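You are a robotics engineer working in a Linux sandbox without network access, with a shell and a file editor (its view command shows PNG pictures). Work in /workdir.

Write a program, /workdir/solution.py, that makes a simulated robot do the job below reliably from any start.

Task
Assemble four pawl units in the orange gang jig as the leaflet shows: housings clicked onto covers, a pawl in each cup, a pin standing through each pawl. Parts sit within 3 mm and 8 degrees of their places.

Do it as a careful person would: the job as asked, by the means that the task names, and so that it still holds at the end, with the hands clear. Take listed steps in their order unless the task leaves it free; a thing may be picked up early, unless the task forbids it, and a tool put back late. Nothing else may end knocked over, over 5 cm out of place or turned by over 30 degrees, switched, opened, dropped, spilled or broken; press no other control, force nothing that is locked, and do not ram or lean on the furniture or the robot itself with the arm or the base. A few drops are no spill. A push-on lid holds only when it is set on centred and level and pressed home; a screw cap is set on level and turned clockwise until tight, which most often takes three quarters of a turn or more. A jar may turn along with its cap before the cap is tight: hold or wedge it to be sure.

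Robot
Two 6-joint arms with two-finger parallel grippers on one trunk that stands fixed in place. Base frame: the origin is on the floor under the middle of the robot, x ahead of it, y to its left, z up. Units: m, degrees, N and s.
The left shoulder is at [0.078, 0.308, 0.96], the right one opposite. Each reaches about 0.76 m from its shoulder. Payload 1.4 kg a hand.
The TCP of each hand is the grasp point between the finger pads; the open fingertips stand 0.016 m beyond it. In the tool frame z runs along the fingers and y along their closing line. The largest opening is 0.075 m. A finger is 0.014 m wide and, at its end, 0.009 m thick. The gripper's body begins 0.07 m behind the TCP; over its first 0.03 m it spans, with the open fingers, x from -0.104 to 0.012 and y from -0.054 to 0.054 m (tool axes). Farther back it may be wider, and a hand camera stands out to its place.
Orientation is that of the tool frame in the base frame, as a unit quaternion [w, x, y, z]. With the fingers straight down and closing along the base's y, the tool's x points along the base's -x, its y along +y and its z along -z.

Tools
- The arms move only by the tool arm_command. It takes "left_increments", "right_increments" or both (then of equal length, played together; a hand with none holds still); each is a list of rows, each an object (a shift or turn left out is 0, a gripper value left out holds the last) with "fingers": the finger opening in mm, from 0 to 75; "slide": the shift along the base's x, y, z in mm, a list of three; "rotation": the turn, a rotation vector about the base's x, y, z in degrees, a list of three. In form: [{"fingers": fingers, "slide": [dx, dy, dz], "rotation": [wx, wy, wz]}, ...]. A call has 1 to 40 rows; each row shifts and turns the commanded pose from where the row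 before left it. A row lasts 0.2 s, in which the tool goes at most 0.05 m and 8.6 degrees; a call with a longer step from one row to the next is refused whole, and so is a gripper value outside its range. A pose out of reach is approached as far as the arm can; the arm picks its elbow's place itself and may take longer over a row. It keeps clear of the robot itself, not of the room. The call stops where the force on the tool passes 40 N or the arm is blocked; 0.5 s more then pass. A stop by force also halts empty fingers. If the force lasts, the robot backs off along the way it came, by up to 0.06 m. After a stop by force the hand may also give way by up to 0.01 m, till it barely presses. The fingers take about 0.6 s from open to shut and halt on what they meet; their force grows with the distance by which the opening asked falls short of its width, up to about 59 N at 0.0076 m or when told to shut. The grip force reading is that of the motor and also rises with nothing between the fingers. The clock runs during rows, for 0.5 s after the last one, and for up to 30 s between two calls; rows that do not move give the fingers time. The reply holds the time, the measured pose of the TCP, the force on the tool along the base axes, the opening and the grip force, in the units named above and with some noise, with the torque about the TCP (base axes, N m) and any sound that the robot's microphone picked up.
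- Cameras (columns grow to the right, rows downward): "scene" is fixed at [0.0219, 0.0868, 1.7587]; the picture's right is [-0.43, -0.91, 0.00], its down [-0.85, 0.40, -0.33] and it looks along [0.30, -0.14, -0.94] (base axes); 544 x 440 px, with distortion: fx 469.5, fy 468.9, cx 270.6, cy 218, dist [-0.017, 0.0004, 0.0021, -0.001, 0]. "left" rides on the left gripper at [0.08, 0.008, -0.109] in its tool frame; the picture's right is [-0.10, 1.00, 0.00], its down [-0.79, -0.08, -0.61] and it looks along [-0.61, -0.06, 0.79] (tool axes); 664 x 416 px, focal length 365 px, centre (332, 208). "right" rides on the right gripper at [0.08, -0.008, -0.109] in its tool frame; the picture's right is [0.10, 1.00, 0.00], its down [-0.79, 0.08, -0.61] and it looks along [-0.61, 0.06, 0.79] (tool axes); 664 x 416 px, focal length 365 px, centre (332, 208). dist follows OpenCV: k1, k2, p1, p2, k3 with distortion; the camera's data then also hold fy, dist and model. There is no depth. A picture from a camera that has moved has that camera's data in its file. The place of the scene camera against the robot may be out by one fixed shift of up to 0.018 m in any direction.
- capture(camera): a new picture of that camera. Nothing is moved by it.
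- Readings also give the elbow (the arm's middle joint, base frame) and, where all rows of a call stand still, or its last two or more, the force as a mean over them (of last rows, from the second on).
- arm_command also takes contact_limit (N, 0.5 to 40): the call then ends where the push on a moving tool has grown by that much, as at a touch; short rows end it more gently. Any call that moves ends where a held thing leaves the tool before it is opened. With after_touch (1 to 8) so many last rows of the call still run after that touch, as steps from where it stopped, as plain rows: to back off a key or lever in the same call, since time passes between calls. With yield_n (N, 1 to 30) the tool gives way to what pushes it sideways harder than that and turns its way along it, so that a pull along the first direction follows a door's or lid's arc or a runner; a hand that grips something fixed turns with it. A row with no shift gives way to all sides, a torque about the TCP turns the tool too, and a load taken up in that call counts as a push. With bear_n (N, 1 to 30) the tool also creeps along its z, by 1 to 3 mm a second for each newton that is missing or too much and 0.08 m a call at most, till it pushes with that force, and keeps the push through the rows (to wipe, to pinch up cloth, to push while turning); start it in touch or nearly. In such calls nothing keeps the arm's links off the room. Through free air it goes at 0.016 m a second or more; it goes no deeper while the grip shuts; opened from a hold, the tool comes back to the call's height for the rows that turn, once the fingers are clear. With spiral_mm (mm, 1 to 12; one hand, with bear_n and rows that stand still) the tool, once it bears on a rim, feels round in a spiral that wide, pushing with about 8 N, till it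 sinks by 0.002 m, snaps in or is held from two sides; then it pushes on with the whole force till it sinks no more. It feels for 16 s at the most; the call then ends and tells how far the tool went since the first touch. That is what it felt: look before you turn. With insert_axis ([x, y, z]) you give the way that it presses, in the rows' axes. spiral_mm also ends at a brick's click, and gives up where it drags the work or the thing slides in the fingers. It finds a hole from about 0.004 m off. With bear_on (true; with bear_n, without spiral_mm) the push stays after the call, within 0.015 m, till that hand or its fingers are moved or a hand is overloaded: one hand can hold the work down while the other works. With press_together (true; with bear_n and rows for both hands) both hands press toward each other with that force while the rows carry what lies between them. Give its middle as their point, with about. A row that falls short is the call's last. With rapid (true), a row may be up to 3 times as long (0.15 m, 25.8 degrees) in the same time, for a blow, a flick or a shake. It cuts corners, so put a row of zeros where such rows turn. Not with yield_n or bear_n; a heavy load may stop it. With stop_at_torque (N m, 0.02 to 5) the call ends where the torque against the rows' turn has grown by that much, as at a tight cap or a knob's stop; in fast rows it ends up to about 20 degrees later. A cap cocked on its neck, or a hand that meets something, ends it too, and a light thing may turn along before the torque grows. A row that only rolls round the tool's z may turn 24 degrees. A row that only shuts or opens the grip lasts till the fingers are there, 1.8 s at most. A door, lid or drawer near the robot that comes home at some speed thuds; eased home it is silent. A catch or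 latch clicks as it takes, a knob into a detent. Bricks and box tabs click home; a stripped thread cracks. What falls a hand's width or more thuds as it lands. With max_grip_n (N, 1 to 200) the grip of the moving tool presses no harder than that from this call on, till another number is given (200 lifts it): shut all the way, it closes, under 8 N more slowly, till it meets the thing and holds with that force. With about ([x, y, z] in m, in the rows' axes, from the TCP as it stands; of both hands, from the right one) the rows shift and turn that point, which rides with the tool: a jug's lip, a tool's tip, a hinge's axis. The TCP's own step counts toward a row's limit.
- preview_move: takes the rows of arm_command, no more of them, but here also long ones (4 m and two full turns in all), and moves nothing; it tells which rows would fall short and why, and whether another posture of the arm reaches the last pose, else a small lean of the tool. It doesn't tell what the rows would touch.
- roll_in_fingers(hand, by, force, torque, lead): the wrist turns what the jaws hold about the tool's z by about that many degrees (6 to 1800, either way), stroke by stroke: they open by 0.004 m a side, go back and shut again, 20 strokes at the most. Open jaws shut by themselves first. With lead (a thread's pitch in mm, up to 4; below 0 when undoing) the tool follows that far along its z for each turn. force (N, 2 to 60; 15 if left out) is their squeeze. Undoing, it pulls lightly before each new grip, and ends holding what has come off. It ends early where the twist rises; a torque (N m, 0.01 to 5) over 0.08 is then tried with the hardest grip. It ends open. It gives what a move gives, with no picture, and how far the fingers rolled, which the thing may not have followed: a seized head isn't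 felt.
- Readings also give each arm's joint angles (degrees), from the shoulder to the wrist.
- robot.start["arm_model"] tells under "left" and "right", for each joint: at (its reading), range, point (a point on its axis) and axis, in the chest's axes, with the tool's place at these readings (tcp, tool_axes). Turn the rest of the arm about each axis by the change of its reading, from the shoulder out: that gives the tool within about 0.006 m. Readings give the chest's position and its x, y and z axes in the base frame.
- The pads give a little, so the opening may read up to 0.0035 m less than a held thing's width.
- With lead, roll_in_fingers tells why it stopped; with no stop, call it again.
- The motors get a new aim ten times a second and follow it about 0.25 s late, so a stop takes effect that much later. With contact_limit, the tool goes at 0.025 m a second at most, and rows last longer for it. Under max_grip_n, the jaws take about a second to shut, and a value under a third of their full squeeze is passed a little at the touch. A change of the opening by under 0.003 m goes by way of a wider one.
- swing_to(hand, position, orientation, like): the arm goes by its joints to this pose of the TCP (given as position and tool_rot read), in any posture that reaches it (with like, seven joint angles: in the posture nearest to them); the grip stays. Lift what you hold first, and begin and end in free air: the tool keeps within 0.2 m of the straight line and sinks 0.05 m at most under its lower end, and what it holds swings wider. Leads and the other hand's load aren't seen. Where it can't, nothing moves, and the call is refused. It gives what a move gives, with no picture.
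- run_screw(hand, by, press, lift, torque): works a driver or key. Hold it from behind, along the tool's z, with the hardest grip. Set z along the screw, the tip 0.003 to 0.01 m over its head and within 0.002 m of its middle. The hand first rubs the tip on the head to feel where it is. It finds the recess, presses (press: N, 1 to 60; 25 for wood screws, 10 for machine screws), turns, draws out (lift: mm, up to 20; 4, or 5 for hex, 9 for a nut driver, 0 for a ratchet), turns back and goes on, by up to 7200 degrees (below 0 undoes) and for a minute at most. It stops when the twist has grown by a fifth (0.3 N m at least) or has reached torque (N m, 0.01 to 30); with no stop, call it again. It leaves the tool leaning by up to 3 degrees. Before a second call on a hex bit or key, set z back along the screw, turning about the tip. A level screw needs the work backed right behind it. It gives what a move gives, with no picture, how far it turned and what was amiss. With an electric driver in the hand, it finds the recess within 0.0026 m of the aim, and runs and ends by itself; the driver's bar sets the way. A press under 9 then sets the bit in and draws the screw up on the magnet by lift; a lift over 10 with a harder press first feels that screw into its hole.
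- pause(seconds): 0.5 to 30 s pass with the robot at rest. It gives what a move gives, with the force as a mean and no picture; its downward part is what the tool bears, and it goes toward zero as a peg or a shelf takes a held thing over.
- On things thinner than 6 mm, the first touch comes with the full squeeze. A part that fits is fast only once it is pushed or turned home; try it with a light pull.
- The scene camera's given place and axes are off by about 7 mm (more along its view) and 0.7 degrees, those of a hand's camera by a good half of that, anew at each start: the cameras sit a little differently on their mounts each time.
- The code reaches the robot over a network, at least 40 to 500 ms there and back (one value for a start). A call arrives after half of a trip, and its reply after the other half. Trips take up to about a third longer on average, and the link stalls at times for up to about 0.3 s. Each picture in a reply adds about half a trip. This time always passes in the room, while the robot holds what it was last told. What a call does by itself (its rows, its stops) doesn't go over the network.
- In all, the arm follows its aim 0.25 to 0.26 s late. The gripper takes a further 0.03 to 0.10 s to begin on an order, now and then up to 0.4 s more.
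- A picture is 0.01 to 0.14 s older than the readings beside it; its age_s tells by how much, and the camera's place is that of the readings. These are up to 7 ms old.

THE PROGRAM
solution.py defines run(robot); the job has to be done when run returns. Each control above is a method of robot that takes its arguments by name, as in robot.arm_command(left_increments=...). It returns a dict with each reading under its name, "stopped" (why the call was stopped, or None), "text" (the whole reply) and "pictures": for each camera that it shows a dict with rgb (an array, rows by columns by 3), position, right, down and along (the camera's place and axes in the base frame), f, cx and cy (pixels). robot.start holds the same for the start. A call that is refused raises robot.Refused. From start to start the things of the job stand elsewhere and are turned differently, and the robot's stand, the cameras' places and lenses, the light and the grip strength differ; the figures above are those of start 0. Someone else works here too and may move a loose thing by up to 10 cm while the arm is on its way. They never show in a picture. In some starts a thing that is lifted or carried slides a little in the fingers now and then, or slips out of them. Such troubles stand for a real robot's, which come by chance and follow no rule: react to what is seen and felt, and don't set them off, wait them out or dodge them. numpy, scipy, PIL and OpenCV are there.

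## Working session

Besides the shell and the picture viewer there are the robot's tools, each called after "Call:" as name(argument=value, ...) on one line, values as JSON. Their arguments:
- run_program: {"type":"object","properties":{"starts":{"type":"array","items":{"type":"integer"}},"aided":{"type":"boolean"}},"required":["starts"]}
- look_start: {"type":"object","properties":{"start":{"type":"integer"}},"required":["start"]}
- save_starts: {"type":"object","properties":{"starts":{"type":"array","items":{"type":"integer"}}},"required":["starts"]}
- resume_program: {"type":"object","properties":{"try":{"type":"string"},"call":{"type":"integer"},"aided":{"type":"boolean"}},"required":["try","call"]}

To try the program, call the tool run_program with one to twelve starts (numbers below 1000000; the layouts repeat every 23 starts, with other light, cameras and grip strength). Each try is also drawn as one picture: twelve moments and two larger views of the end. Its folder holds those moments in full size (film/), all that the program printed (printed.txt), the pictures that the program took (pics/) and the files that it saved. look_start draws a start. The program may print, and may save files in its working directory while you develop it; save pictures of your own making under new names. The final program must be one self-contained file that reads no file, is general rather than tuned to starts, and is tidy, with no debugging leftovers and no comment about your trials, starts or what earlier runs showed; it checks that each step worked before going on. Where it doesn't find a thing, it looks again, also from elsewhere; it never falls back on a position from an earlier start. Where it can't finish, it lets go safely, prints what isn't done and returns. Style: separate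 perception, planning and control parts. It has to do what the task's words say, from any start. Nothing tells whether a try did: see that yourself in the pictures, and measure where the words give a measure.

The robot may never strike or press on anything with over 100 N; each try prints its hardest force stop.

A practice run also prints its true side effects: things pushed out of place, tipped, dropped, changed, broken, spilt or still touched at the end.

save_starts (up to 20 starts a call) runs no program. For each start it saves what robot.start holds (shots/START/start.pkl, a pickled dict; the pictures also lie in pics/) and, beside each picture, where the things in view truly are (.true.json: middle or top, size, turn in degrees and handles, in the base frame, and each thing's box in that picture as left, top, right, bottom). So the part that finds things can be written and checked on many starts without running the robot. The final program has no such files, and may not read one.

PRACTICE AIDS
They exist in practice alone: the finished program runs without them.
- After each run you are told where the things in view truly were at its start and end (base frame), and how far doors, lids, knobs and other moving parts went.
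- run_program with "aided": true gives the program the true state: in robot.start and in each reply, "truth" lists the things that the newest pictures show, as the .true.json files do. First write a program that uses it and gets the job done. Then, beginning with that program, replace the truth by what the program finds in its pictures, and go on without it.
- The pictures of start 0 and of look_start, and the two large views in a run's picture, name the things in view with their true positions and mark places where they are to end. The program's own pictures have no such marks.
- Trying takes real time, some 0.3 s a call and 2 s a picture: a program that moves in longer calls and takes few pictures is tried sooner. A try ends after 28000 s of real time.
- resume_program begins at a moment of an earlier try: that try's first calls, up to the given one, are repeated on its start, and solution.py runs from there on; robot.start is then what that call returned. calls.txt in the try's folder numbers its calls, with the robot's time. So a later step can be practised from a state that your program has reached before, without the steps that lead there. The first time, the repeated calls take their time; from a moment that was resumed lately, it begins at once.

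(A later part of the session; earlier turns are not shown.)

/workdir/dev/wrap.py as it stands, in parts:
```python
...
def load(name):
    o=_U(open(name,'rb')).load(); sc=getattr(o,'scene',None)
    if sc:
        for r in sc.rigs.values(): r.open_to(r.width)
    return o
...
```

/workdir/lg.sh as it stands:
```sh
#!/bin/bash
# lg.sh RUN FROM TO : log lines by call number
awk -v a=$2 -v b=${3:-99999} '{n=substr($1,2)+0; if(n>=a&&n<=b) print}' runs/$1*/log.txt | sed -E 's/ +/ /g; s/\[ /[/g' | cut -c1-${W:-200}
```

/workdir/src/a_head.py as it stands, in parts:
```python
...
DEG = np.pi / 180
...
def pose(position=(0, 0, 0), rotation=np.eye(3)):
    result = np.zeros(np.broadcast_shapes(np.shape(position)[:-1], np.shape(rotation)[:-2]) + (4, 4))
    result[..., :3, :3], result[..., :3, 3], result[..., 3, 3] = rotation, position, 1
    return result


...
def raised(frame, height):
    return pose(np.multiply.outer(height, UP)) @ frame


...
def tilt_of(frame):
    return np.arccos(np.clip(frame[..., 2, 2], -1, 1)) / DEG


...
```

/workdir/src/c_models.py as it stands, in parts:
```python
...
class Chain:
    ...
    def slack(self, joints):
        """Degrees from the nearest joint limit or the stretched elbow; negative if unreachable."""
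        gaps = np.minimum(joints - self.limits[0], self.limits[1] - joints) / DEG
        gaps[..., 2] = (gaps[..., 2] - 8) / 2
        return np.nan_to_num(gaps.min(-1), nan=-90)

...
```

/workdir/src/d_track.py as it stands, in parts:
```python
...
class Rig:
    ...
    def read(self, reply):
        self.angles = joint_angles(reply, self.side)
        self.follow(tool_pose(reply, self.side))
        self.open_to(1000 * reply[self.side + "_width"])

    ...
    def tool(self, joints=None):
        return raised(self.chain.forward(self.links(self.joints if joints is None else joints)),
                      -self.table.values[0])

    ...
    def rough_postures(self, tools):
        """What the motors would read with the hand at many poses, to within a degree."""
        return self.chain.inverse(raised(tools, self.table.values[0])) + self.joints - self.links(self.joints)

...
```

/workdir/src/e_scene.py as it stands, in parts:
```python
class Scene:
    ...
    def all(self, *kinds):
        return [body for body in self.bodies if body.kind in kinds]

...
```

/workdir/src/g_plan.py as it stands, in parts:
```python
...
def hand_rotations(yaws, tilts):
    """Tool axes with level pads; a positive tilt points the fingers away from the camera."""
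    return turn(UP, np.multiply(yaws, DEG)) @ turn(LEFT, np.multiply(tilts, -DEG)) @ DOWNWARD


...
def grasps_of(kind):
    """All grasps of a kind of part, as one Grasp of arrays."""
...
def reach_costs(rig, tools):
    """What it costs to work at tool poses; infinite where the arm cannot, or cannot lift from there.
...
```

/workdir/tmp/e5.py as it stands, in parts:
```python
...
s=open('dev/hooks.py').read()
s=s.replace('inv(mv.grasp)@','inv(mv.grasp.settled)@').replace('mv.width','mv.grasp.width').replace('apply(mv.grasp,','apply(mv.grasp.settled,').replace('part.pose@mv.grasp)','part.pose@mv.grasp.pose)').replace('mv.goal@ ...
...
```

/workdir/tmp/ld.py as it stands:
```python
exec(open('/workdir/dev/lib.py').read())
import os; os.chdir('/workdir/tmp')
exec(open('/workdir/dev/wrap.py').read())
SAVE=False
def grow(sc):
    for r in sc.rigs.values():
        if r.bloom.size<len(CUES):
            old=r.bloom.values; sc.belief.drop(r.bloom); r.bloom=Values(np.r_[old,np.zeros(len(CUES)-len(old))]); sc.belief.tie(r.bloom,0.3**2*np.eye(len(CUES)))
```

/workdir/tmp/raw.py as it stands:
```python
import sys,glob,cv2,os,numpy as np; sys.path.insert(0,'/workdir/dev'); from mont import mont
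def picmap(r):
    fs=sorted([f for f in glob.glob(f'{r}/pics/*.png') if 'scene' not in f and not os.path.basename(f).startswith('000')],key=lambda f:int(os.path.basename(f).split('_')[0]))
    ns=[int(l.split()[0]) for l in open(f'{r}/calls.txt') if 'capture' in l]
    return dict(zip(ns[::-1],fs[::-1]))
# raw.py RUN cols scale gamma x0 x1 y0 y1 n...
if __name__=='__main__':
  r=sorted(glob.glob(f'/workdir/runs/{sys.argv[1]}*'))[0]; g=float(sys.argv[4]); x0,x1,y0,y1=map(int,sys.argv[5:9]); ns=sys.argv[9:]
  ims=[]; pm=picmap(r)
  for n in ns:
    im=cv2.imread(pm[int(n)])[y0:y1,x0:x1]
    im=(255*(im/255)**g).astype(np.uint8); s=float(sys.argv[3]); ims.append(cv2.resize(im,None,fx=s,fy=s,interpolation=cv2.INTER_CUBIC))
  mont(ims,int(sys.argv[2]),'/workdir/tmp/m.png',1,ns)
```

View /workdir/runs/036_start112/film.png

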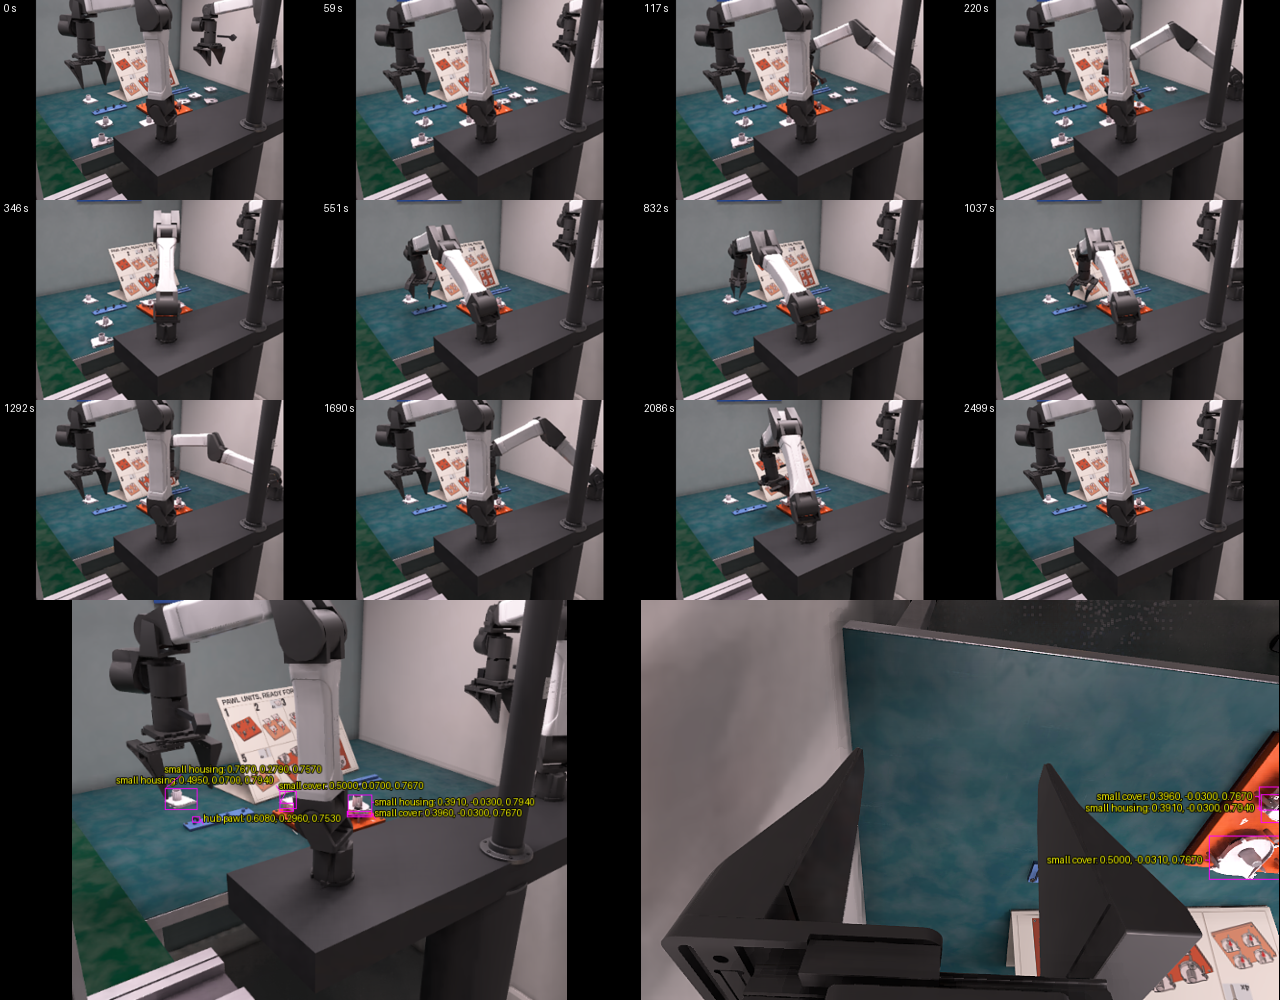

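```bash
cd /workdir && looks(){ W=30 ./lg.sh $1 $2 $3 | grep look | sed 's/\[//' | awk '{print $1}' | tr '\n' ' '; }; python3 tmp/raw.py 036_start112 7 2.4 0.6 290 375 70 180 $(looks 036_start112 703 767); W=150 ./lg.sh 036_start112 703 767 | sed -E 's/(jig|han|rac|str)[0-9.]+\/[0-9]+ ?//g' | grep -v adopt
```

```text
[703 1463s] move r [360.2 -19.5 102. ] by 11.5 err [-1.6 2. -0.4] rot [0. 0.1 -0.05] F [1.7, 1.3, -0.3] w 74.7
[704 1466s] fingers 15.6 15.4 jitter [0. 0.1 0.1]
[705 1466s] look right 1.0s shift [0.76 0.24] hou0.94/762 hou0.90/1130 hou0.85/466 paw0.66/74 paw0.88/50 pin0.61/18 paw0.90/86
[706 1470s] move r [360.2 -19.5 81.9] by 19.2 err [0.15 0.73 0.91] rot [0.27 0.05 -0.04] F [-0.3, -0.5, 0.4] w 15.4
[707 1470s] look right 0.8s shift [0.42 0.14] hou0.95/694 hou0.91/1076 hou0.79/365 paw0.89/26 paw0.76/22 pin0.62/22 paw0.92/87
[708 1473s] move r [360.2 -19.6 72.9] by 9.6 err [0.69 0.5 -0.08] rot [0.02 -0.14 0.06] F [0.9, -0.8, 0.2] w 15.4
[709 1473s] look right 0.9s shift [0.41 0.12] hou0.92/648 hou0.91/1013 hou0.78/286 paw0.98/12 pin0.62/25 paw0.88/67
[711 1477s] creep True n 2 from [1.1 0. 2.6] to [0. -0.7 0.6]
[712 1477s] look right 0.9s shift [0.43 0.06] hou0.93/610 hou0.88/987 hou0.76/183 paw0.88/14 pin0.58/28 paw0.86/57
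[713 1481s] fingers 0 6.1 jitter [-0.3 -0.1 0.3]
[714 1481s] look right 2.7s shift [0.85 0.17] paw0.60/43 hou0.93/748 hou0.83/971 hou0.81/192 paw0.89/39
[714 1481s] GRIPPED w 6.1 [1. -0.3 1.7 -1.6 -1.9 46.4]
[715 1488s] move r [360.7 -20.7 70.2] by 0.7 err [-0.81 0.83 0.71] rot [0.15 0.31 -0.16] F [-1.6, -1.5, 1.3] w 6.1
[716 1490s] fingers 13.6 13.6 jitter [-0. 0. 0.3]
[717 1492s] move r [359.7 -19.7 103.1] by 32.0 err [-0.18 -0.14 -0.25] rot [-0.08 0.1 0.04] F [-0.1, 0.3, -1.3] w 13.6
[718 1492s] look right 0.9s shift [0.74 0.13] cov0.92/330 hou0.89/411 hou0.87/1253 hou0.86/789 paw0.79/51 paw0.60/
[719 1496s] move r [365.1 -1.3 98.2] by 20.2 err [0.07 0.44 0.04] rot [0.2 -0.06 0.12] F [0.9, 0.7, 0.2] w 13.6
[720 1498s] fingers 75 74.8 jitter [0.3 0.5 1. ]
[721 1498s] look right 0.8s shift [0.62 0.2 ] cov0.91/411 hou0.88/855 hou0.88/1184 hou0.97/153 paw0.76/56 paw0.27/118
[722 1502s] move r [365.7 -0.7 115. ] by 16.4 err [0.11 0.28 -0.33] rot [-0.08 0.09 -0.06] F [-1.7, -1.8, -0.9] w 74.8
[723 1508s] move r [368.2 -25.7 100.8] by 28.9 err [0.44 0.25 0.44] rot [0.11 -0.24 -0.24] F [0.9, 0.7, 0.4] w 74.8
[724 1508s] look right 1.1s shift [0.48 0.08] cov0.92/249 hou0.82/946 hou0.88/1225 hou0.84/744 paw0.82
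[724 1508s] EXAMINED pin [0.4 0.5 -0.4] yaw -0.4 tilt 1.0 [0.76 57.55] at [359. -19.]
[724 1508s] EXAMINED pawl [0. -0.1 -0.5] yaw -25.4 tilt 0.5 [0.89 292.95] at [360. -18.]
[724 1508s] TWIST 2
[724 1508s] GRIP pawl [359.9 -18.5 46. ] yaw -27.5 tilt 0.5 right True w 8 tip [0. 0. 6.8] roll 0 goal [359.9 -18.5 47. ] yaw -2.1 tilt 0.5 lean 1 1
[725 1524s] move r [360. -18.7 102. ] by 11.3 err [-1.15 0.87 -1.19] rot [0.02 0.24 0.08] F [0.2, 0.0, 0.1] w 74.8
[726 1528s] fingers 15.6 15.6 jitter [-0.3 -0.3 -0.2]
[727 1528s] look right 0.9s shift [0.5 0.16] cov0.97/135 hou0.93/318 hou0.91/1151 hou0.86/640 paw0.74/72 pin0.93/19 paw0.88/93
[728 1531s] move r [360. -18.8 82. ] by 18.1 err [-0.63 0.22 0.54] rot [0.08 -0.05 0.05] F [0.2, 1.1, 0.5] w 15.6
[729 1531s] look right 0.9s shift [0.66 0.09] cov0.96/132 hou0.91/246 hou0.88/1108 hou0.81/513 paw0.64/65 pin0.92/25 paw0.91/9
[730 1535s] move r [360.1 -18.8 73. ] by 9.3 err [-0.55 -1.21 0.05] rot [-0.11 0.26 0.03] F [-0.5, -1.0, 0.2] w 15.6
[731 1535s] look right 1.0s shift [0.43 0.1 ] cov0.93/131 hou0.90/228 hou0.87/1083 hou0.79/522 paw0.66/66 pin0.81/30 paw0.86/6
[734 1540s] creep True n 3 from [-0.6 -1.7 2.6] to [-0.1 -0.9 0.6]
[735 1540s] look right 0.9s shift [0.38 0.11] cov0.96/132 hou0.89/219 hou0.84/1067 hou0.77/525 paw0.68/65 pin0.78/32 paw0.95/6
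[736 1544s] fingers 0 6.6 jitter [-0. 0.3 0.6]
[737 1544s] look right 0.8s shift [0.81 0.12] paw0.81/43 cov0.86/132 hou0.89/240 hou0.63/1048 hou0.80/525 paw0.63/65
[737 1544s] GRIPPED w 6.6 [1.2 -0. -0.4 -0.1 0.2 1.3]
[738 1548s] move r [360.9 -19.6 70.4] by 0.5 err [0.3 0.5 0.6] rot [-0.02 -0.12 -0.06] F [1.0, 1.3, 0.7] w 6.5
[739 1550s] fingers 13.6 13.6 jitter [-0.4 -0.5 -0.7]
[740 1552s] move r [360.6 -19.4 102.4] by 32.0 err [-0.44 -0.7 -0.57] rot [-0.09 0.01 0.03] F [0.1, 0.6, -1.5] w 13.6
[741 1552s] look right 0.7s shift [0.55 0.16] hou0.93/864 hou0.92/1115 hou0.88/424 paw0.76/50 paw0.81/44 paw0.76/100
[742 1558s] move r [365.7 -0.3 98.2] by 20.8 err [0.19 0.1 -0.34] rot [-0.03 -0.06 0.02] F [-1.6, -0.9, -0.7] w 13.6
[743 1560s] fingers 75 75.2 jitter [0.5 0.5 -0. ]
[744 1560s] look right 0.8s shift [0.91 0.13] cov0.93/417 hou0.87/861 hou0.90/1200 hou0.95/147 paw0.63/58 paw0.83/123
[745 1564s] move r [367. -0.4 115. ] by 17.8 err [0.32 0.68 -0.42] rot [0.01 0.04 -0.05] F [-0.3, -0.2, -1.4] w 75.2
[746 1570s] move r [366.9 -26.8 100.8] by 30.3 err [-0.36 -0.32 0.29] rot [0.07 -0. 0.2 ] F [-0.1, -0.2, 0.7] w 75.2
[747 1570s] look right 0.8s shift [0.31 0.09] cov0.90/132 hou0.81/737 hou0.83/1195 hou0.87/822 paw0.80/62 paw0.92/
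[747 1570s] EXAMINED pin [-0.2 0.4 -0.2] yaw -0.1 tilt 1.0 [0.86 48.72] at [360. -18.]
[747 1570s] EXAMINED pawl [0.1 0.2 -0.6] yaw 18.1 tilt 0.4 [0.93 296.02] at [359. -18.]
[747 1570s] TWIST 2
[747 1570s] GRIP pawl [359.4 -18. 45.8] yaw 15.9 tilt 0.3 right True w 8 tip [0. 0. 6.8] roll 0 goal [359.4 -18. 46.8] yaw -2.2 tilt 0.3 lean 0 0
[749 1589s] move r [359.4 -17.9 101.9] by 11.9 err [0.57 -0.43 0.56] rot [0.18 -0.34 -0.26] F [1.8, 1.0, -0.5] w 75.2
[750 1593s] fingers 15.6 16.0 jitter [0.5 0.5 0.9]
[751 1593s] look right 0.7s shift [0.66 0.17] hou0.92/987 hou0.88/1110 hou0.80/197 paw0.87/15 paw0.78/48 pin0.83/18 paw0.91/88
[752 1597s] move r [359.4 -17.9 81.9] by 21.5 err [-0.12 0.82 0.16] rot [0.28 0.08 0.28] F [-1.2, -3.6, -0.9] w 16.0
[753 1597s] look right 0.7s shift [0.59 0.22] hou0.91/1063 hou0.90/1056 paw0.82/50 pin0.80/22 paw0.89/95
[754 1600s] move r [359.5 -17.9 72.9] by 9.0 err [-1. -1.1 -0.78] rot [-0.23 0.37 -0.07] F [-0.8, -1.0, -0.5] w 16.0
[755 1600s] look right 0.7s shift [0.74 0.07] hou0.90/1066 hou0.87/1031 paw0.77/48 pin0.86/20 paw0.76/64
[758 1605s] creep True n 3 from [-0.7 -1.4 1.6] to [-0.1 -0.2 0.7]
[759 1605s] look right 0.7s shift [0.47 0.05] hou0.90/1069 hou0.87/980 paw0.66/45 pin0.79/22 paw0.78/52
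[760 1608s] fingers 0 6.7 jitter [-0.2 0.1 0.6]
[761 1608s] look right 2.3s shift [0.48 0.18] paw0.70/47 hou0.90/1063 hou0.86/971 paw0.64/45
[761 1608s] GRIPPED w 6.7 [-0.1 -0.1 -0.6 -0.1 0.6 13.3]
[762 1615s] move r [360. -18. 70.3] by 0.1 err [0.5 0.8 0.41] rot [0.19 0.17 0.12] F [-2.1, -1.9, 0.5] w 6.7
[763 1616s] fingers 13.6 13.5 jitter [-0.2 -0.2 0.2]
[764 1619s] move r [360.2 -17.2 102.9] by 32.0 err [-0.24 -0.26 -0.73] rot [-0.16 0.14 -0.01] F [0.1, 0.5, 0.1] w 13.5
[765 1619s] look right 0.7s shift [0.74 0.11] hou0.95/600 hou0.91/1136 hou0.83/543 paw0.77/75 paw0.82/12 paw0.79/100
[766 1624s] move r [365.2 -0. 98.3] by 18.6 err [-0.17 -0.28 -0.39] rot [-0.05 -0.05 -0.11] F [-1.3, -1.5, -0.2] w 13.5
[767 1626s] fingers 75 75.0 jitter [0.2 0.2 0.1]
```

View /workdir/tmp/m.png

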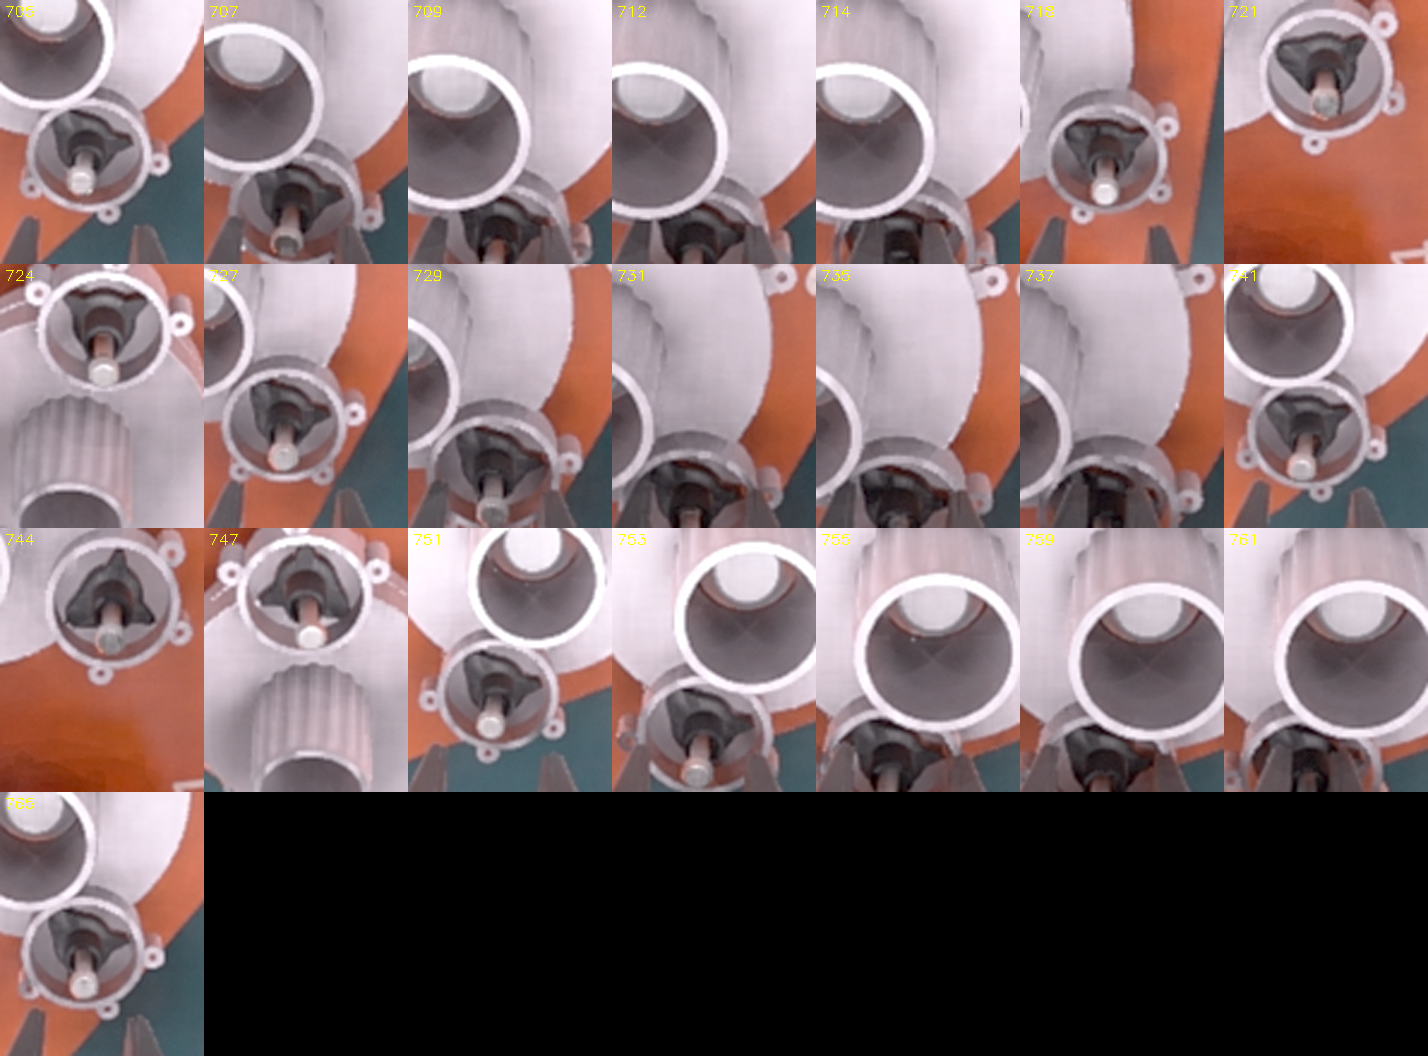

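```bash
cd /workdir && cat dev/dry.py dev/lib.py ed.py; cat > tmp/r1.py <<'E'
exec(open('/workdir/tmp/ld.py').read())
J=load('/workdir/runs/036_start112/state.pkl'); sc=J.scene; rig=sc.rigs['left']
print(rig.chain.points.round(), rig.chain.tool[:3,3])
for z in (30,70):
  print('z',z)
  for d in (450,500,530,560,590,620,650,680,710,740):
    row=[]
    for lean in (0,8,16,24,32,40,48,56,64):
        t=pose((78+d,308,z),hand_rotations(0,lean)); q=rig.rough_postures(t[None])[0]/DEG
        row.append(f'{q[2]:4.0f}/{q[3]:4.0f}')
    print(d,' '.join(row))
h=[b for b in sc.all('housing') if b.loose][0]
g=grasps_of('housing'); c=reach_costs(rig,h.pose@g.pose); print(np.sort(c)[:10])
tools=h.pose@g.pose
q=rig.rough_postures(tools); s=rig.chain.slack(q); i=np.argsort(-s)[:10]; print(s[i],(q[i]/DEG).round(), 180-tilt_of(tools[i]))
print(rig.chain.slack(rig.rough_postures(raised(tools[i],60))))
E
python3 tmp/r1.py
```

```text
# kinematic dry run: fake robot with friction, perfect perception.  dry.py LAYOUT SEED
import sys,os
lay,seed=int(sys.argv[1]),int(sys.argv[2])
exec(open('/workdir/dev/lib.py').read())
os.makedirs(f'/workdir/tmp/dry/{lay}_{seed}',exist_ok=True); os.chdir(f'/workdir/tmp/dry/{lay}_{seed}')
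rng=np.random.default_rng(seed*100+lay)
start=pickle.load(open(f'/workdir/shots/{lay}/start.pkl','rb'))
truth={}
for f in [f for n in range(lay,400,23) for f in glob.glob(f'/workdir/shots/{n}/pics/000_*.true.json')]:
    t=json.load(open(f)); t=t if isinstance(t,list) else t['things']
    for x in t:
        same=[y for y in truth.values() if y['name']==x['name']]
        if len(same)<4 and all(np.linalg.norm(np.subtract(y['centre'],x['centre']))>0.02 for y in same): truth[(x['name'],*x['centre'])]=x
truth=list(truth.values())
hidden=[]; W={'width':0,'job':None}
def rest(kind,R,c):
    sh=shape_of(kind); T=pose(rotation=R); m=apply(T,sh.middle); return pose((c[0]-m[0],c[1]-m[1],c[2]-min(0,apply(T,sh.corners)[:,2].min())),R)
pins=[x for x in truth if 'pin' in x['name']]
if not pins:
    pw=[1000*np.array(x['centre']) for x in truth if 'pawl' in x['name']]; px=min((497,547,597),key=lambda v:abs(v-np.median([p[0] for p in pw]))); py=round((np.mean([p[1] for p in pw])-440)/50)*50; pins=[{'centre':[(px-2)/1000,(py+y)/1000]} for y in SLOTS]
X=1000*np.mean([p['centre'][0] for p in pins])+2; ys=[1000*p['centre'][1] for p in pins]; ry=min([y-o for y in ys for o in SLOTS if all(min(abs(z-(y-o)-p) for p in SLOTS)<3 for z in ys)],key=lambda r:abs((r+25)%50-25))
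fix=[('rack',flat_pose(X,ry,0)),('strip',flat_pose(X-1,ry+440,0)),('jig',flat_pose(X-154,ry+219,0)),('leaflet',flat_pose(X+52,ry+181,0))]
for x in truth:
    k=x['name'].split()[-1]; c=1000*np.array(x['centre'])
    if k in('cover','housing'): fix.append((k,rest(k,turn(UP,x['yaw']*DEG),(c[0],c[1],0))))
    elif k=='pawl':
        R=turn(UP,rng.uniform(0,6.3))@turn(LEFT,x['tilt']*DEG)@turn(UP,(x['yaw']+90)*DEG)
        T=rest(k,R,(c[0],c[1],0))
        if c[2]>759: T=pose((0,0,16))@T
        else:
            while shape_of('strip').distance(apply(inv(fix[1][1])@T,shape_of('pawl').skin)).min()<=0: T=raised(T,0.5)
        hidden.append((k,T))
counts={k:sum(f[0]==k for f in fix+hidden) for k in PARTS[:3]}
if min(counts.values())<4: print('incomplete truth',len(pins),counts)
def _disc(scene,view):
    while fix:
        k,T=fix.pop(); scene.put(Body(k,T),T,spread(0.1,0.01))
discover=_disc
def _obs0(s,side,pic):
    rig=s.rigs[side]; v=View.__new__(View); v.pose=rig.camera(); v.rig=rig; v.scores={b:(0.9,100) for b in s.bodies}; s.views=s.views[-3:]+[v]
    for b in W.get('moved',[]): v.scores[b]=(0,100)
    return v
Scene.observe=_obs0
Belief.tie=Belief.measure=Belief.drop=Belief.fade=lambda *a,**k:None
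def _grab(s,rig,body,grasp):
    body.pose=inv(rig.camera())@body.pose@grasp.pose@inv(grasp.settled); body.carrier,rig.held,rig.grasp=rig.side,body,grasp
Scene.grab=_grab
def _adopt0(s,views,guesses,*a):
    k,T,_=guesses[k0:=int(guesses[0][0] in('cover','housing'))]
    if k=='pawl' and rng.random()<0.25: T=T@flat_pose(0,0,0,rng.choice([-10,10]))
    b=Body(k,T); s.put(b,T,0); views[-1].scores[b]=(0.9,100); return b
Scene.adopt=_adopt0
def _found(scene,kind,place,reach):
    for h in [h for h in hidden if h[0]==kind and np.linalg.norm((h[1][:3,3]-place)[:2])<reach]:
        hidden[:]=[x for x in hidden if x is not h]; scene.put(Body(kind,h[1]),h[1],0)
discover_pawls=lambda scene,views,c,r:len(views)>1 and _found(scene,'pawl',c,r)
_lose=Lookout.lose
def _lose0(s,part):
    T=part.pose
    if part in W.get('moved',[]):
        W['moved']=[]
        for _ in range(500):
            d=turn(UP,rng.uniform(0,6.3))@AHEAD*rng.uniform(70,100); c=part.middle+d
            ob=Obstacles(s.scene,[part])
            if ob.distance(np.array([[c[0],c[1],9]]))[0]>part.shape.radius+3 and c[0]>X-270 and c[0]<680 and c[1]>ry-300: break
        T=rest(part.kind,T[:3,:3],(c[0],c[1],0)); log('MOVED',part.kind,c.round())
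        if part.kind!='pawl': fix.append((part.kind,T)); return _lose(s,part)
    elif part.kind=='pawl':
        t=float(tilt_of(T)); c=part.middle
        if t<80 or W.pop('shoved',0): T=rest('pawl',turn(UP,rng.uniform(0,6.3)),(c[0],c[1],0))
        else: T=rest('pawl',turn(UP,rng.uniform(0,6.3))@turn(LEFT,110*DEG)@turn(UP,rng.choice([0,120,240])*DEG+np.pi),(c[0],c[1],0))
        while Obstacles(s.scene,[part]).distance(apply(T,part.shape.skin)).min()<=0: T=raised(T,0.5)
    hidden.append((part.kind,T)); _lose(s,part)
Lookout.lose=_lose0
_grip=Handler.grip
def _grip0(s,part,mv,*a):
    W['width']=mv.grasp.width-1; W['part']=part
    if seed and part.loose and part.kind!='pin' and part.middle[2]<25 and rng.random()<0.12 and W.get('nm',0)<2: W['moved']=[part]; W['nm']=W.get('nm',0)+1
    return _grip(s,part,mv,*a)
Handler.grip=_grip0
_shove=Handler.shove
def _shove0(s,p,st): W['width']=0; W['part']=p; W['shoved']=1; return _shove(s,p,st)
Handler.shove=_shove0
_sink=Handler.sink
def _sink0(s,arm,place,*a): return _sink(s,arm,place if arm.rig.held.small else raised(place,1.5),*a)
Handler.sink=_sink0
def _press(s,arm): arm.snaps+=1
Handler.press=_press
class Robot:
    class Refused(Exception): pass
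    def __init__(s):
        s.start=start; s.T={k:tool_pose(start,k) for k in SIDES}; s.ch={k:Chain(start,k) for k in SIDES}; s.q={k:s.ch[k].posture(s.T[k]) for k in SIDES}; s.w={k:75 for k in SIDES}; s.t=0
    def capture(s,camera): s.t+=0.3; return {'pictures':{camera:None},'time':s.t}
    def arm_command(s,**k):
        r={'stopped':None,'text':''}; sc=W['job'].scene
        for side in SIDES:
            ch=s.ch[side]; qs=[]
            for row in k.get(side+'_increments',[]):
                assert np.linalg.norm(row.get('slide',0))<=50 and np.linalg.norm(row.get('rotation',0))<=8.6 and len(k[side+'_increments'])<=40
                s.T[side]=pose(s.T[side][:3,3]+row.get('slide',0),rot(np.radians(row.get('rotation',[0,0,0])))@s.T[side][:3,:3]); s.t+=0.2
                qc=ch.posture(s.T[side])
                if not (np.isfinite(qc).all() and (qc>ch.limits[0]).all() and (qc<ch.limits[1]).all()):
                    r['text']='out of reach'; s.T[side]=ch.forward(s.q[side]); break
                f=np.array([0.16,0.18+0.024*abs(ch.loads(qc)[1]),0.22,0.22,0.25,0.2])*DEG
                s.q[side]=np.clip(s.q[side],qc-f,qc+f); qs.append(s.q[side])
                if 'fingers' in row: s.w[side]=row['fingers'] or W['width']
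            if qs:
                rig=sc.rigs[side]; tools=rig.rough_tools(np.array(qs)); ob=Obstacles(sc,[W.get('part')]+([p for p in sc.all('pin')] if W.get('part') and W['part'].kind=='pawl' and not W['part'].loose else []))
                c=ob.clearance(tools,s.w[side])
                if c.min()<-0.3 or c.min()<=0.01: log('COLLIDE',side,round(float(c.min()),1),tools[c.argmin()][:3,3].round(),'w',round(s.w[side],1))
            T=ch.forward(s.q[side]); r[side+'_position']=T[:3,3]/1000; r[side+'_tool_rot']=np.roll(Rotation.from_matrix(T[:3,:3]).as_quat(),1)
            r[side+'_joint angles']=np.insert(s.q[side]/DEG,2,0); r[side+'_width']=s.w[side]/1000; r[side+'_wrist_force']=r[side+'_wrist_torque']=[0,0,0]
        s.t+=0.8; r['time']=s.t; return r
exec(open('/workdir/dev/wrap.py').read()); exec(open('/workdir/dev/hooks.py').read()); SAVE=False; dump=lambda *a:0
t0=time.process_time()
class Stop(Exception): pass
def _stop(s,*a):
    W['tr']=W.get('tr',0)+1
    if W['tr']>int(os.environ.get('MAXT',7)): raise Stop()
hook(Trouble,'__init__',None,_stop)
J=W['job']=Job(Spy(Robot()))
import io,contextlib; out=io.StringIO()
with contextlib.redirect_stdout(out):
    try: J.run()
    except Stop: print('STOPPED')
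    except Exception: traceback.print_exc(file=out)
L=open('log.txt').read()
print(lay,seed,'X',round(X),'ry',round(ry),'done',[len(u) for u in J.units],'calls',_N['calls'],'t',round(_N['t']),'cpu',round(time.process_time()-t0),'grips',L.count('] GRIP '),'shove',L.count('SHOVE'),'coll',L.count('COLLIDE'),'moved',L.count('MOVED'),'|',out.getvalue().replace('\n',' ')[-400:],flush=True)
J.scene.views=[]; J.lookout.arms={}; 
with open('end.pkl','wb') as f: _P(f).dump(J)
import sys,pickle,os,glob,json,time
sys.path.insert(0,'/workdir/dev')
for _f in sorted(glob.glob('/workdir/src/*.py')):
    exec(compile(open(_f).read(),_f,'exec'))
from mont import mont
np.set_printoptions(precision=2,suppress=True,linewidth=170)
exec(open('/workdir/dev/draw.py').read())
def sub(f,a,b):
    f='/workdir/src/'+[x for x in __import__('os').listdir('/workdir/src') if x.startswith(f)][0]
    s=open(f).read(); assert s.count(a)==1,(f,s.count(a),a); open(f,'w').write(s.replace(a,b))
def between(f,a,b,new):
    f='/workdir/src/'+[x for x in __import__('os').listdir('/workdir/src') if x.startswith(f)][0]
    s=open(f).read(); assert s.count(a)==1,(f,s.count(a),a); i=s.index(a); j=s.index(b,i+len(a)) if b else len(s); open(f,'w').write(s[:i]+new+s[j:])
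[[  60.  300.  919.]
 [  78.  309.  960.]
 [ 100.  320. 1223.]
 [ 326.  430. 1247.]
 [ 362.  448. 1173.]
 [ 326.  431. 1138.]] [ 282.89  432.44 1006.5 ]
z 30
450   47/  65   67/  48   82/  33   95/  18  105/   3  115/ -12  123/ -27  130/ -43  135/ -60
500  nan/ nan   30/  66   59/  44   76/  27   89/  11  100/  -4  109/ -20  116/ -36  121/ -52
530  nan/ nan  nan/ nan   36/  56   61/  34   77/  17   89/   1   99/ -15  107/ -31  113/ -46
560  nan/ nan  nan/ nan  nan/ nan   40/  45   63/  24   78/   7   89/  -9   98/ -25  104/ -41
590  nan/ nan  nan/ nan  nan/ nan  nan/ nan   43/  34   64/  14   77/  -3   87/ -20   94/ -35
620  nan/ nan  nan/ nan  nan/ nan  nan/ nan  nan/ nan   45/  24   63/   4   75/ -13   83/ -29
650  nan/ nan  nan/ nan  nan/ nan  nan/ nan  nan/ nan  nan/ nan   44/  14   61/  -6   71/ -22
680  nan/ nan  nan/ nan  nan/ nan  nan/ nan  nan/ nan  nan/ nan  nan/ nan   39/   6   55/ -14
710  nan/ nan  nan/ nan  nan/ nan  nan/ nan  nan/ nan  nan/ nan  nan/ nan  nan/ nan   26/   2
740  nan/ nan  nan/ nan  nan/ nan  nan/ nan  nan/ nan  nan/ nan  nan/ nan  nan/ nan  nan/ nan
z 70
450   43/  72   64/  55   79/  39   92/  25  104/  11  114/  -4  122/ -19  130/ -35  136/ -52
500  nan/ nan  nan/ nan   55/  51   73/  34   87/  18   98/   3  108/ -13  116/ -28  122/ -44
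530  nan/ nan  nan/ nan   28/  64   58/  41   75/  23   88/   7   99/  -8  107/ -24  114/ -40
560  nan/ nan  nan/ nan  nan/ nan   34/  52   60/  30   76/  13   88/  -3   98/ -19  105/ -35
590  nan/ nan  nan/ nan  nan/ nan  nan/ nan   39/  41   62/  20   77/   2   87/ -14   95/ -30
620  nan/ nan  nan/ nan  nan/ nan  nan/ nan  nan/ nan   42/  30   62/   9   75/  -8   84/ -24
650  nan/ nan  nan/ nan  nan/ nan  nan/ nan  nan/ nan  nan/ nan   42/  19   61/  -1   72/ -18
680  nan/ nan  nan/ nan  nan/ nan  nan/ nan  nan/ nan  nan/ nan  nan/ nan   39/  10   56/ -10
710  nan/ nan  nan/ nan  nan/ nan  nan/ nan  nan/ nan  nan/ nan  nan/ nan  nan/ nan   29/   4
740  nan/ nan  nan/ nan  nan/ nan  nan/ nan  nan/ nan  nan/ nan  nan/ nan  nan/ nan  nan/ nan
[inf inf inf inf inf inf inf inf inf inf]
[-90. -90. -90. -90. -90. -90. -90. -90. -90. -90.] [[   5.   nan   nan   nan  100. -164.]
 [   5.   nan   nan   nan  100. -164.]
 [   4.   nan   nan   nan   97. -163.]
 [   4.   nan   nan   nan   97. -163.]
 [   4.   nan   nan   nan   94. -163.]
 [   4.   nan   nan   nan   94. -163.]
 [   3.   nan   nan   nan   92. -163.]
 [   3.   nan   nan   nan   92. -163.]
 [   2.   nan   nan   nan   89. -163.]
 [   2.   nan   nan   nan   89. -163.]] [32.2 32.2 24.2 24.2 16.2 16.2  8.2  8.2  0.2  0.2]
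[-90. -90. -90. -90. -90. -90. -90. -90. -90. -90.]
```

```bash
cd /workdir && cat > tmp/r2.py <<'E'
import glob,json,numpy as np
for lay in range(23):
    truth={}
    for f in [f for n in range(lay,400,23) for f in glob.glob(f'/workdir/shots/{n}/pics/000_*.true.json')]:
        t=json.load(open(f)); t=t if isinstance(t,list) else t['things']
        for x in t:
            same=[y for y in truth.values() if y['name']==x['name']]
            if len(same)<4 and all(np.linalg.norm(np.subtract(y['centre'],x['centre']))>0.02 for y in same): truth[(x['name'],*x['centre'])]=x
    T=list(truth.values()); o=[]
    for k in ('cover','housing','pawl','pin'):
        c=[1000*np.array(x['centre'][:2]) for x in T if k in x['name']]
        d=[min(np.hypot(p[0]-78,p[1]-308),np.hypot(p[0]-78,p[1]+308)) for p in c]
        if c: i=np.argmax(d); o.append(f"{k[:3]} n{len(c)} {d[i]:.0f} {c[i].round().astype(int)} {[x['yaw'] for x in T if k in x['name']][i] if k in('cover','housing') else ''}")
    print(lay,' | '.join(o))
E
python3 tmp/r2.py
```

```text
0 cov n4 507 [539 -98] 11.0 | hou n4 406 [448 142] 19.0 | paw n4 495 [545 145]  | pin n4 483 [ 545 -184] 
1 cov n4 584 [ 662 -306] 23.0 | hou n4 438 [516 301] -3.0 | paw n4 542 [612 216]  | pin n3 563 [595 -84] 
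2 cov n4 463 [483 -83] 86.0 | hou n4 510 [495  15] -4.0 | paw n4 444 [486 132]  | pin n3 435 [ 495 -184] 
3 cov n4 444 [433 -42] -159.0 | hou n4 528 [579 476] 75.0 | paw n4 428 [495 404]  | pin n4 499 [495 -34] 
4 cov n4 637 [ 707 -208] -173.0 | hou n4 397 [455 431] -48.0 | paw n4 491 [559 405]  | pin n4 541 [545 -34] 
5 cov n4 566 [583 -52] 90.0 | hou n4 517 [584 414] -163.0 | paw n4 523 [583 171]  | pin n1 533 [ 595 -178] 
6 cov n4 378 [ 450 -374] 94.0 | hou n4 572 [649 332] 74.0 | paw n4 504 [560 162]  | pin n1 475 [ 545 -222] 
7 cov n4 577 [ 654 -273] -56.0 | hou n4 506 [537  96] 103.0 | paw n4 487 [547 175]  | pin n4 498 [ 545 -134] 
8 cov n4 395 [ 453 -183] -126.0 | hou n4 630 [708 285] 158.0 | paw n4 503 [547 125]  | pin n4 483 [ 545 -184] 
9 cov n4 630 [ 707 -282] -87.0 | hou n4 496 [561 420] 7.0 | paw n4 491 [547 163]  | pin n3 498 [ 545 -134] 
10 cov n4 479 [ 547 -403] 179.0 | hou n4 552 [558  36] -86.0 | paw n4 500 [556 160]  | pin n4 498 [ 545 -134] 
11 cov n4 511 [494 -12] -112.0 | hou n4 549 [612 436] 67.0 | paw n4 427 [497 225]  | pin n4 473 [495 -84] 
12 cov n4 585 [ 663 -314] 24.0 | hou n4 491 [562 389] -74.0 | paw n4 550 [597 125] 
13 cov n4 459 [477 -81] -53.0 | hou n4 553 [630 272] -78.0 | paw n3 466 [501 113]  | pin n3 435 [ 495 -184] 
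14 cov n4 619 [ 696 -283] 5.0 | hou n4 388 [459 237] 174.0 | paw n4 503 [557 156]  | pin n3 498 [ 545 -134] 
15 cov n4 538 [531  17] -176.0 | hou n4 584 [661 338] -8.0 | paw n4 486 [555 216]  | pin n4 518 [545 -84] 
16 cov n4 624 [ 702 -295] 92.0 | hou n4 430 [469 128] 146.0 | paw n4 516 [558 118]  | pin n4 483 [ 545 -184] 
17 cov n4 560 [ 633 -236] -152.0 | hou n4 550 [572  66] -168.0 | paw n4 478 [546 212]  | pin n4 518 [545 -84] 
18 cov n4 430 [442 -79] 111.0 | hou n4 592 [653 449] -108.0 | paw n4 482 [559 333]  | pin n3 521 [545 -78] 
19 cov n4 556 [558  28] 31.0 | hou n4 374 [430 434] -97.0 | paw n4 480 [548 211]  | pin n4 518 [545 -84] 
20 cov n4 429 [ 502 -373] 80.0 | hou n4 690 [767 279] -166.0 | paw n4 552 [612 170]  | pin n3 545 [ 595 -134] 
21 cov n4 566 [ 644 -329] 16.0 | hou n4 547 [617 400] 81.0 | paw n4 489 [545 162]  | pin n4 498 [ 545 -134] 
22 cov n4 487 [478  31] 35.0 | hou n4 468 [545 339] 4.0 | paw n4 449 [481 109]  | pin n3 435 [ 495 -184] 
```

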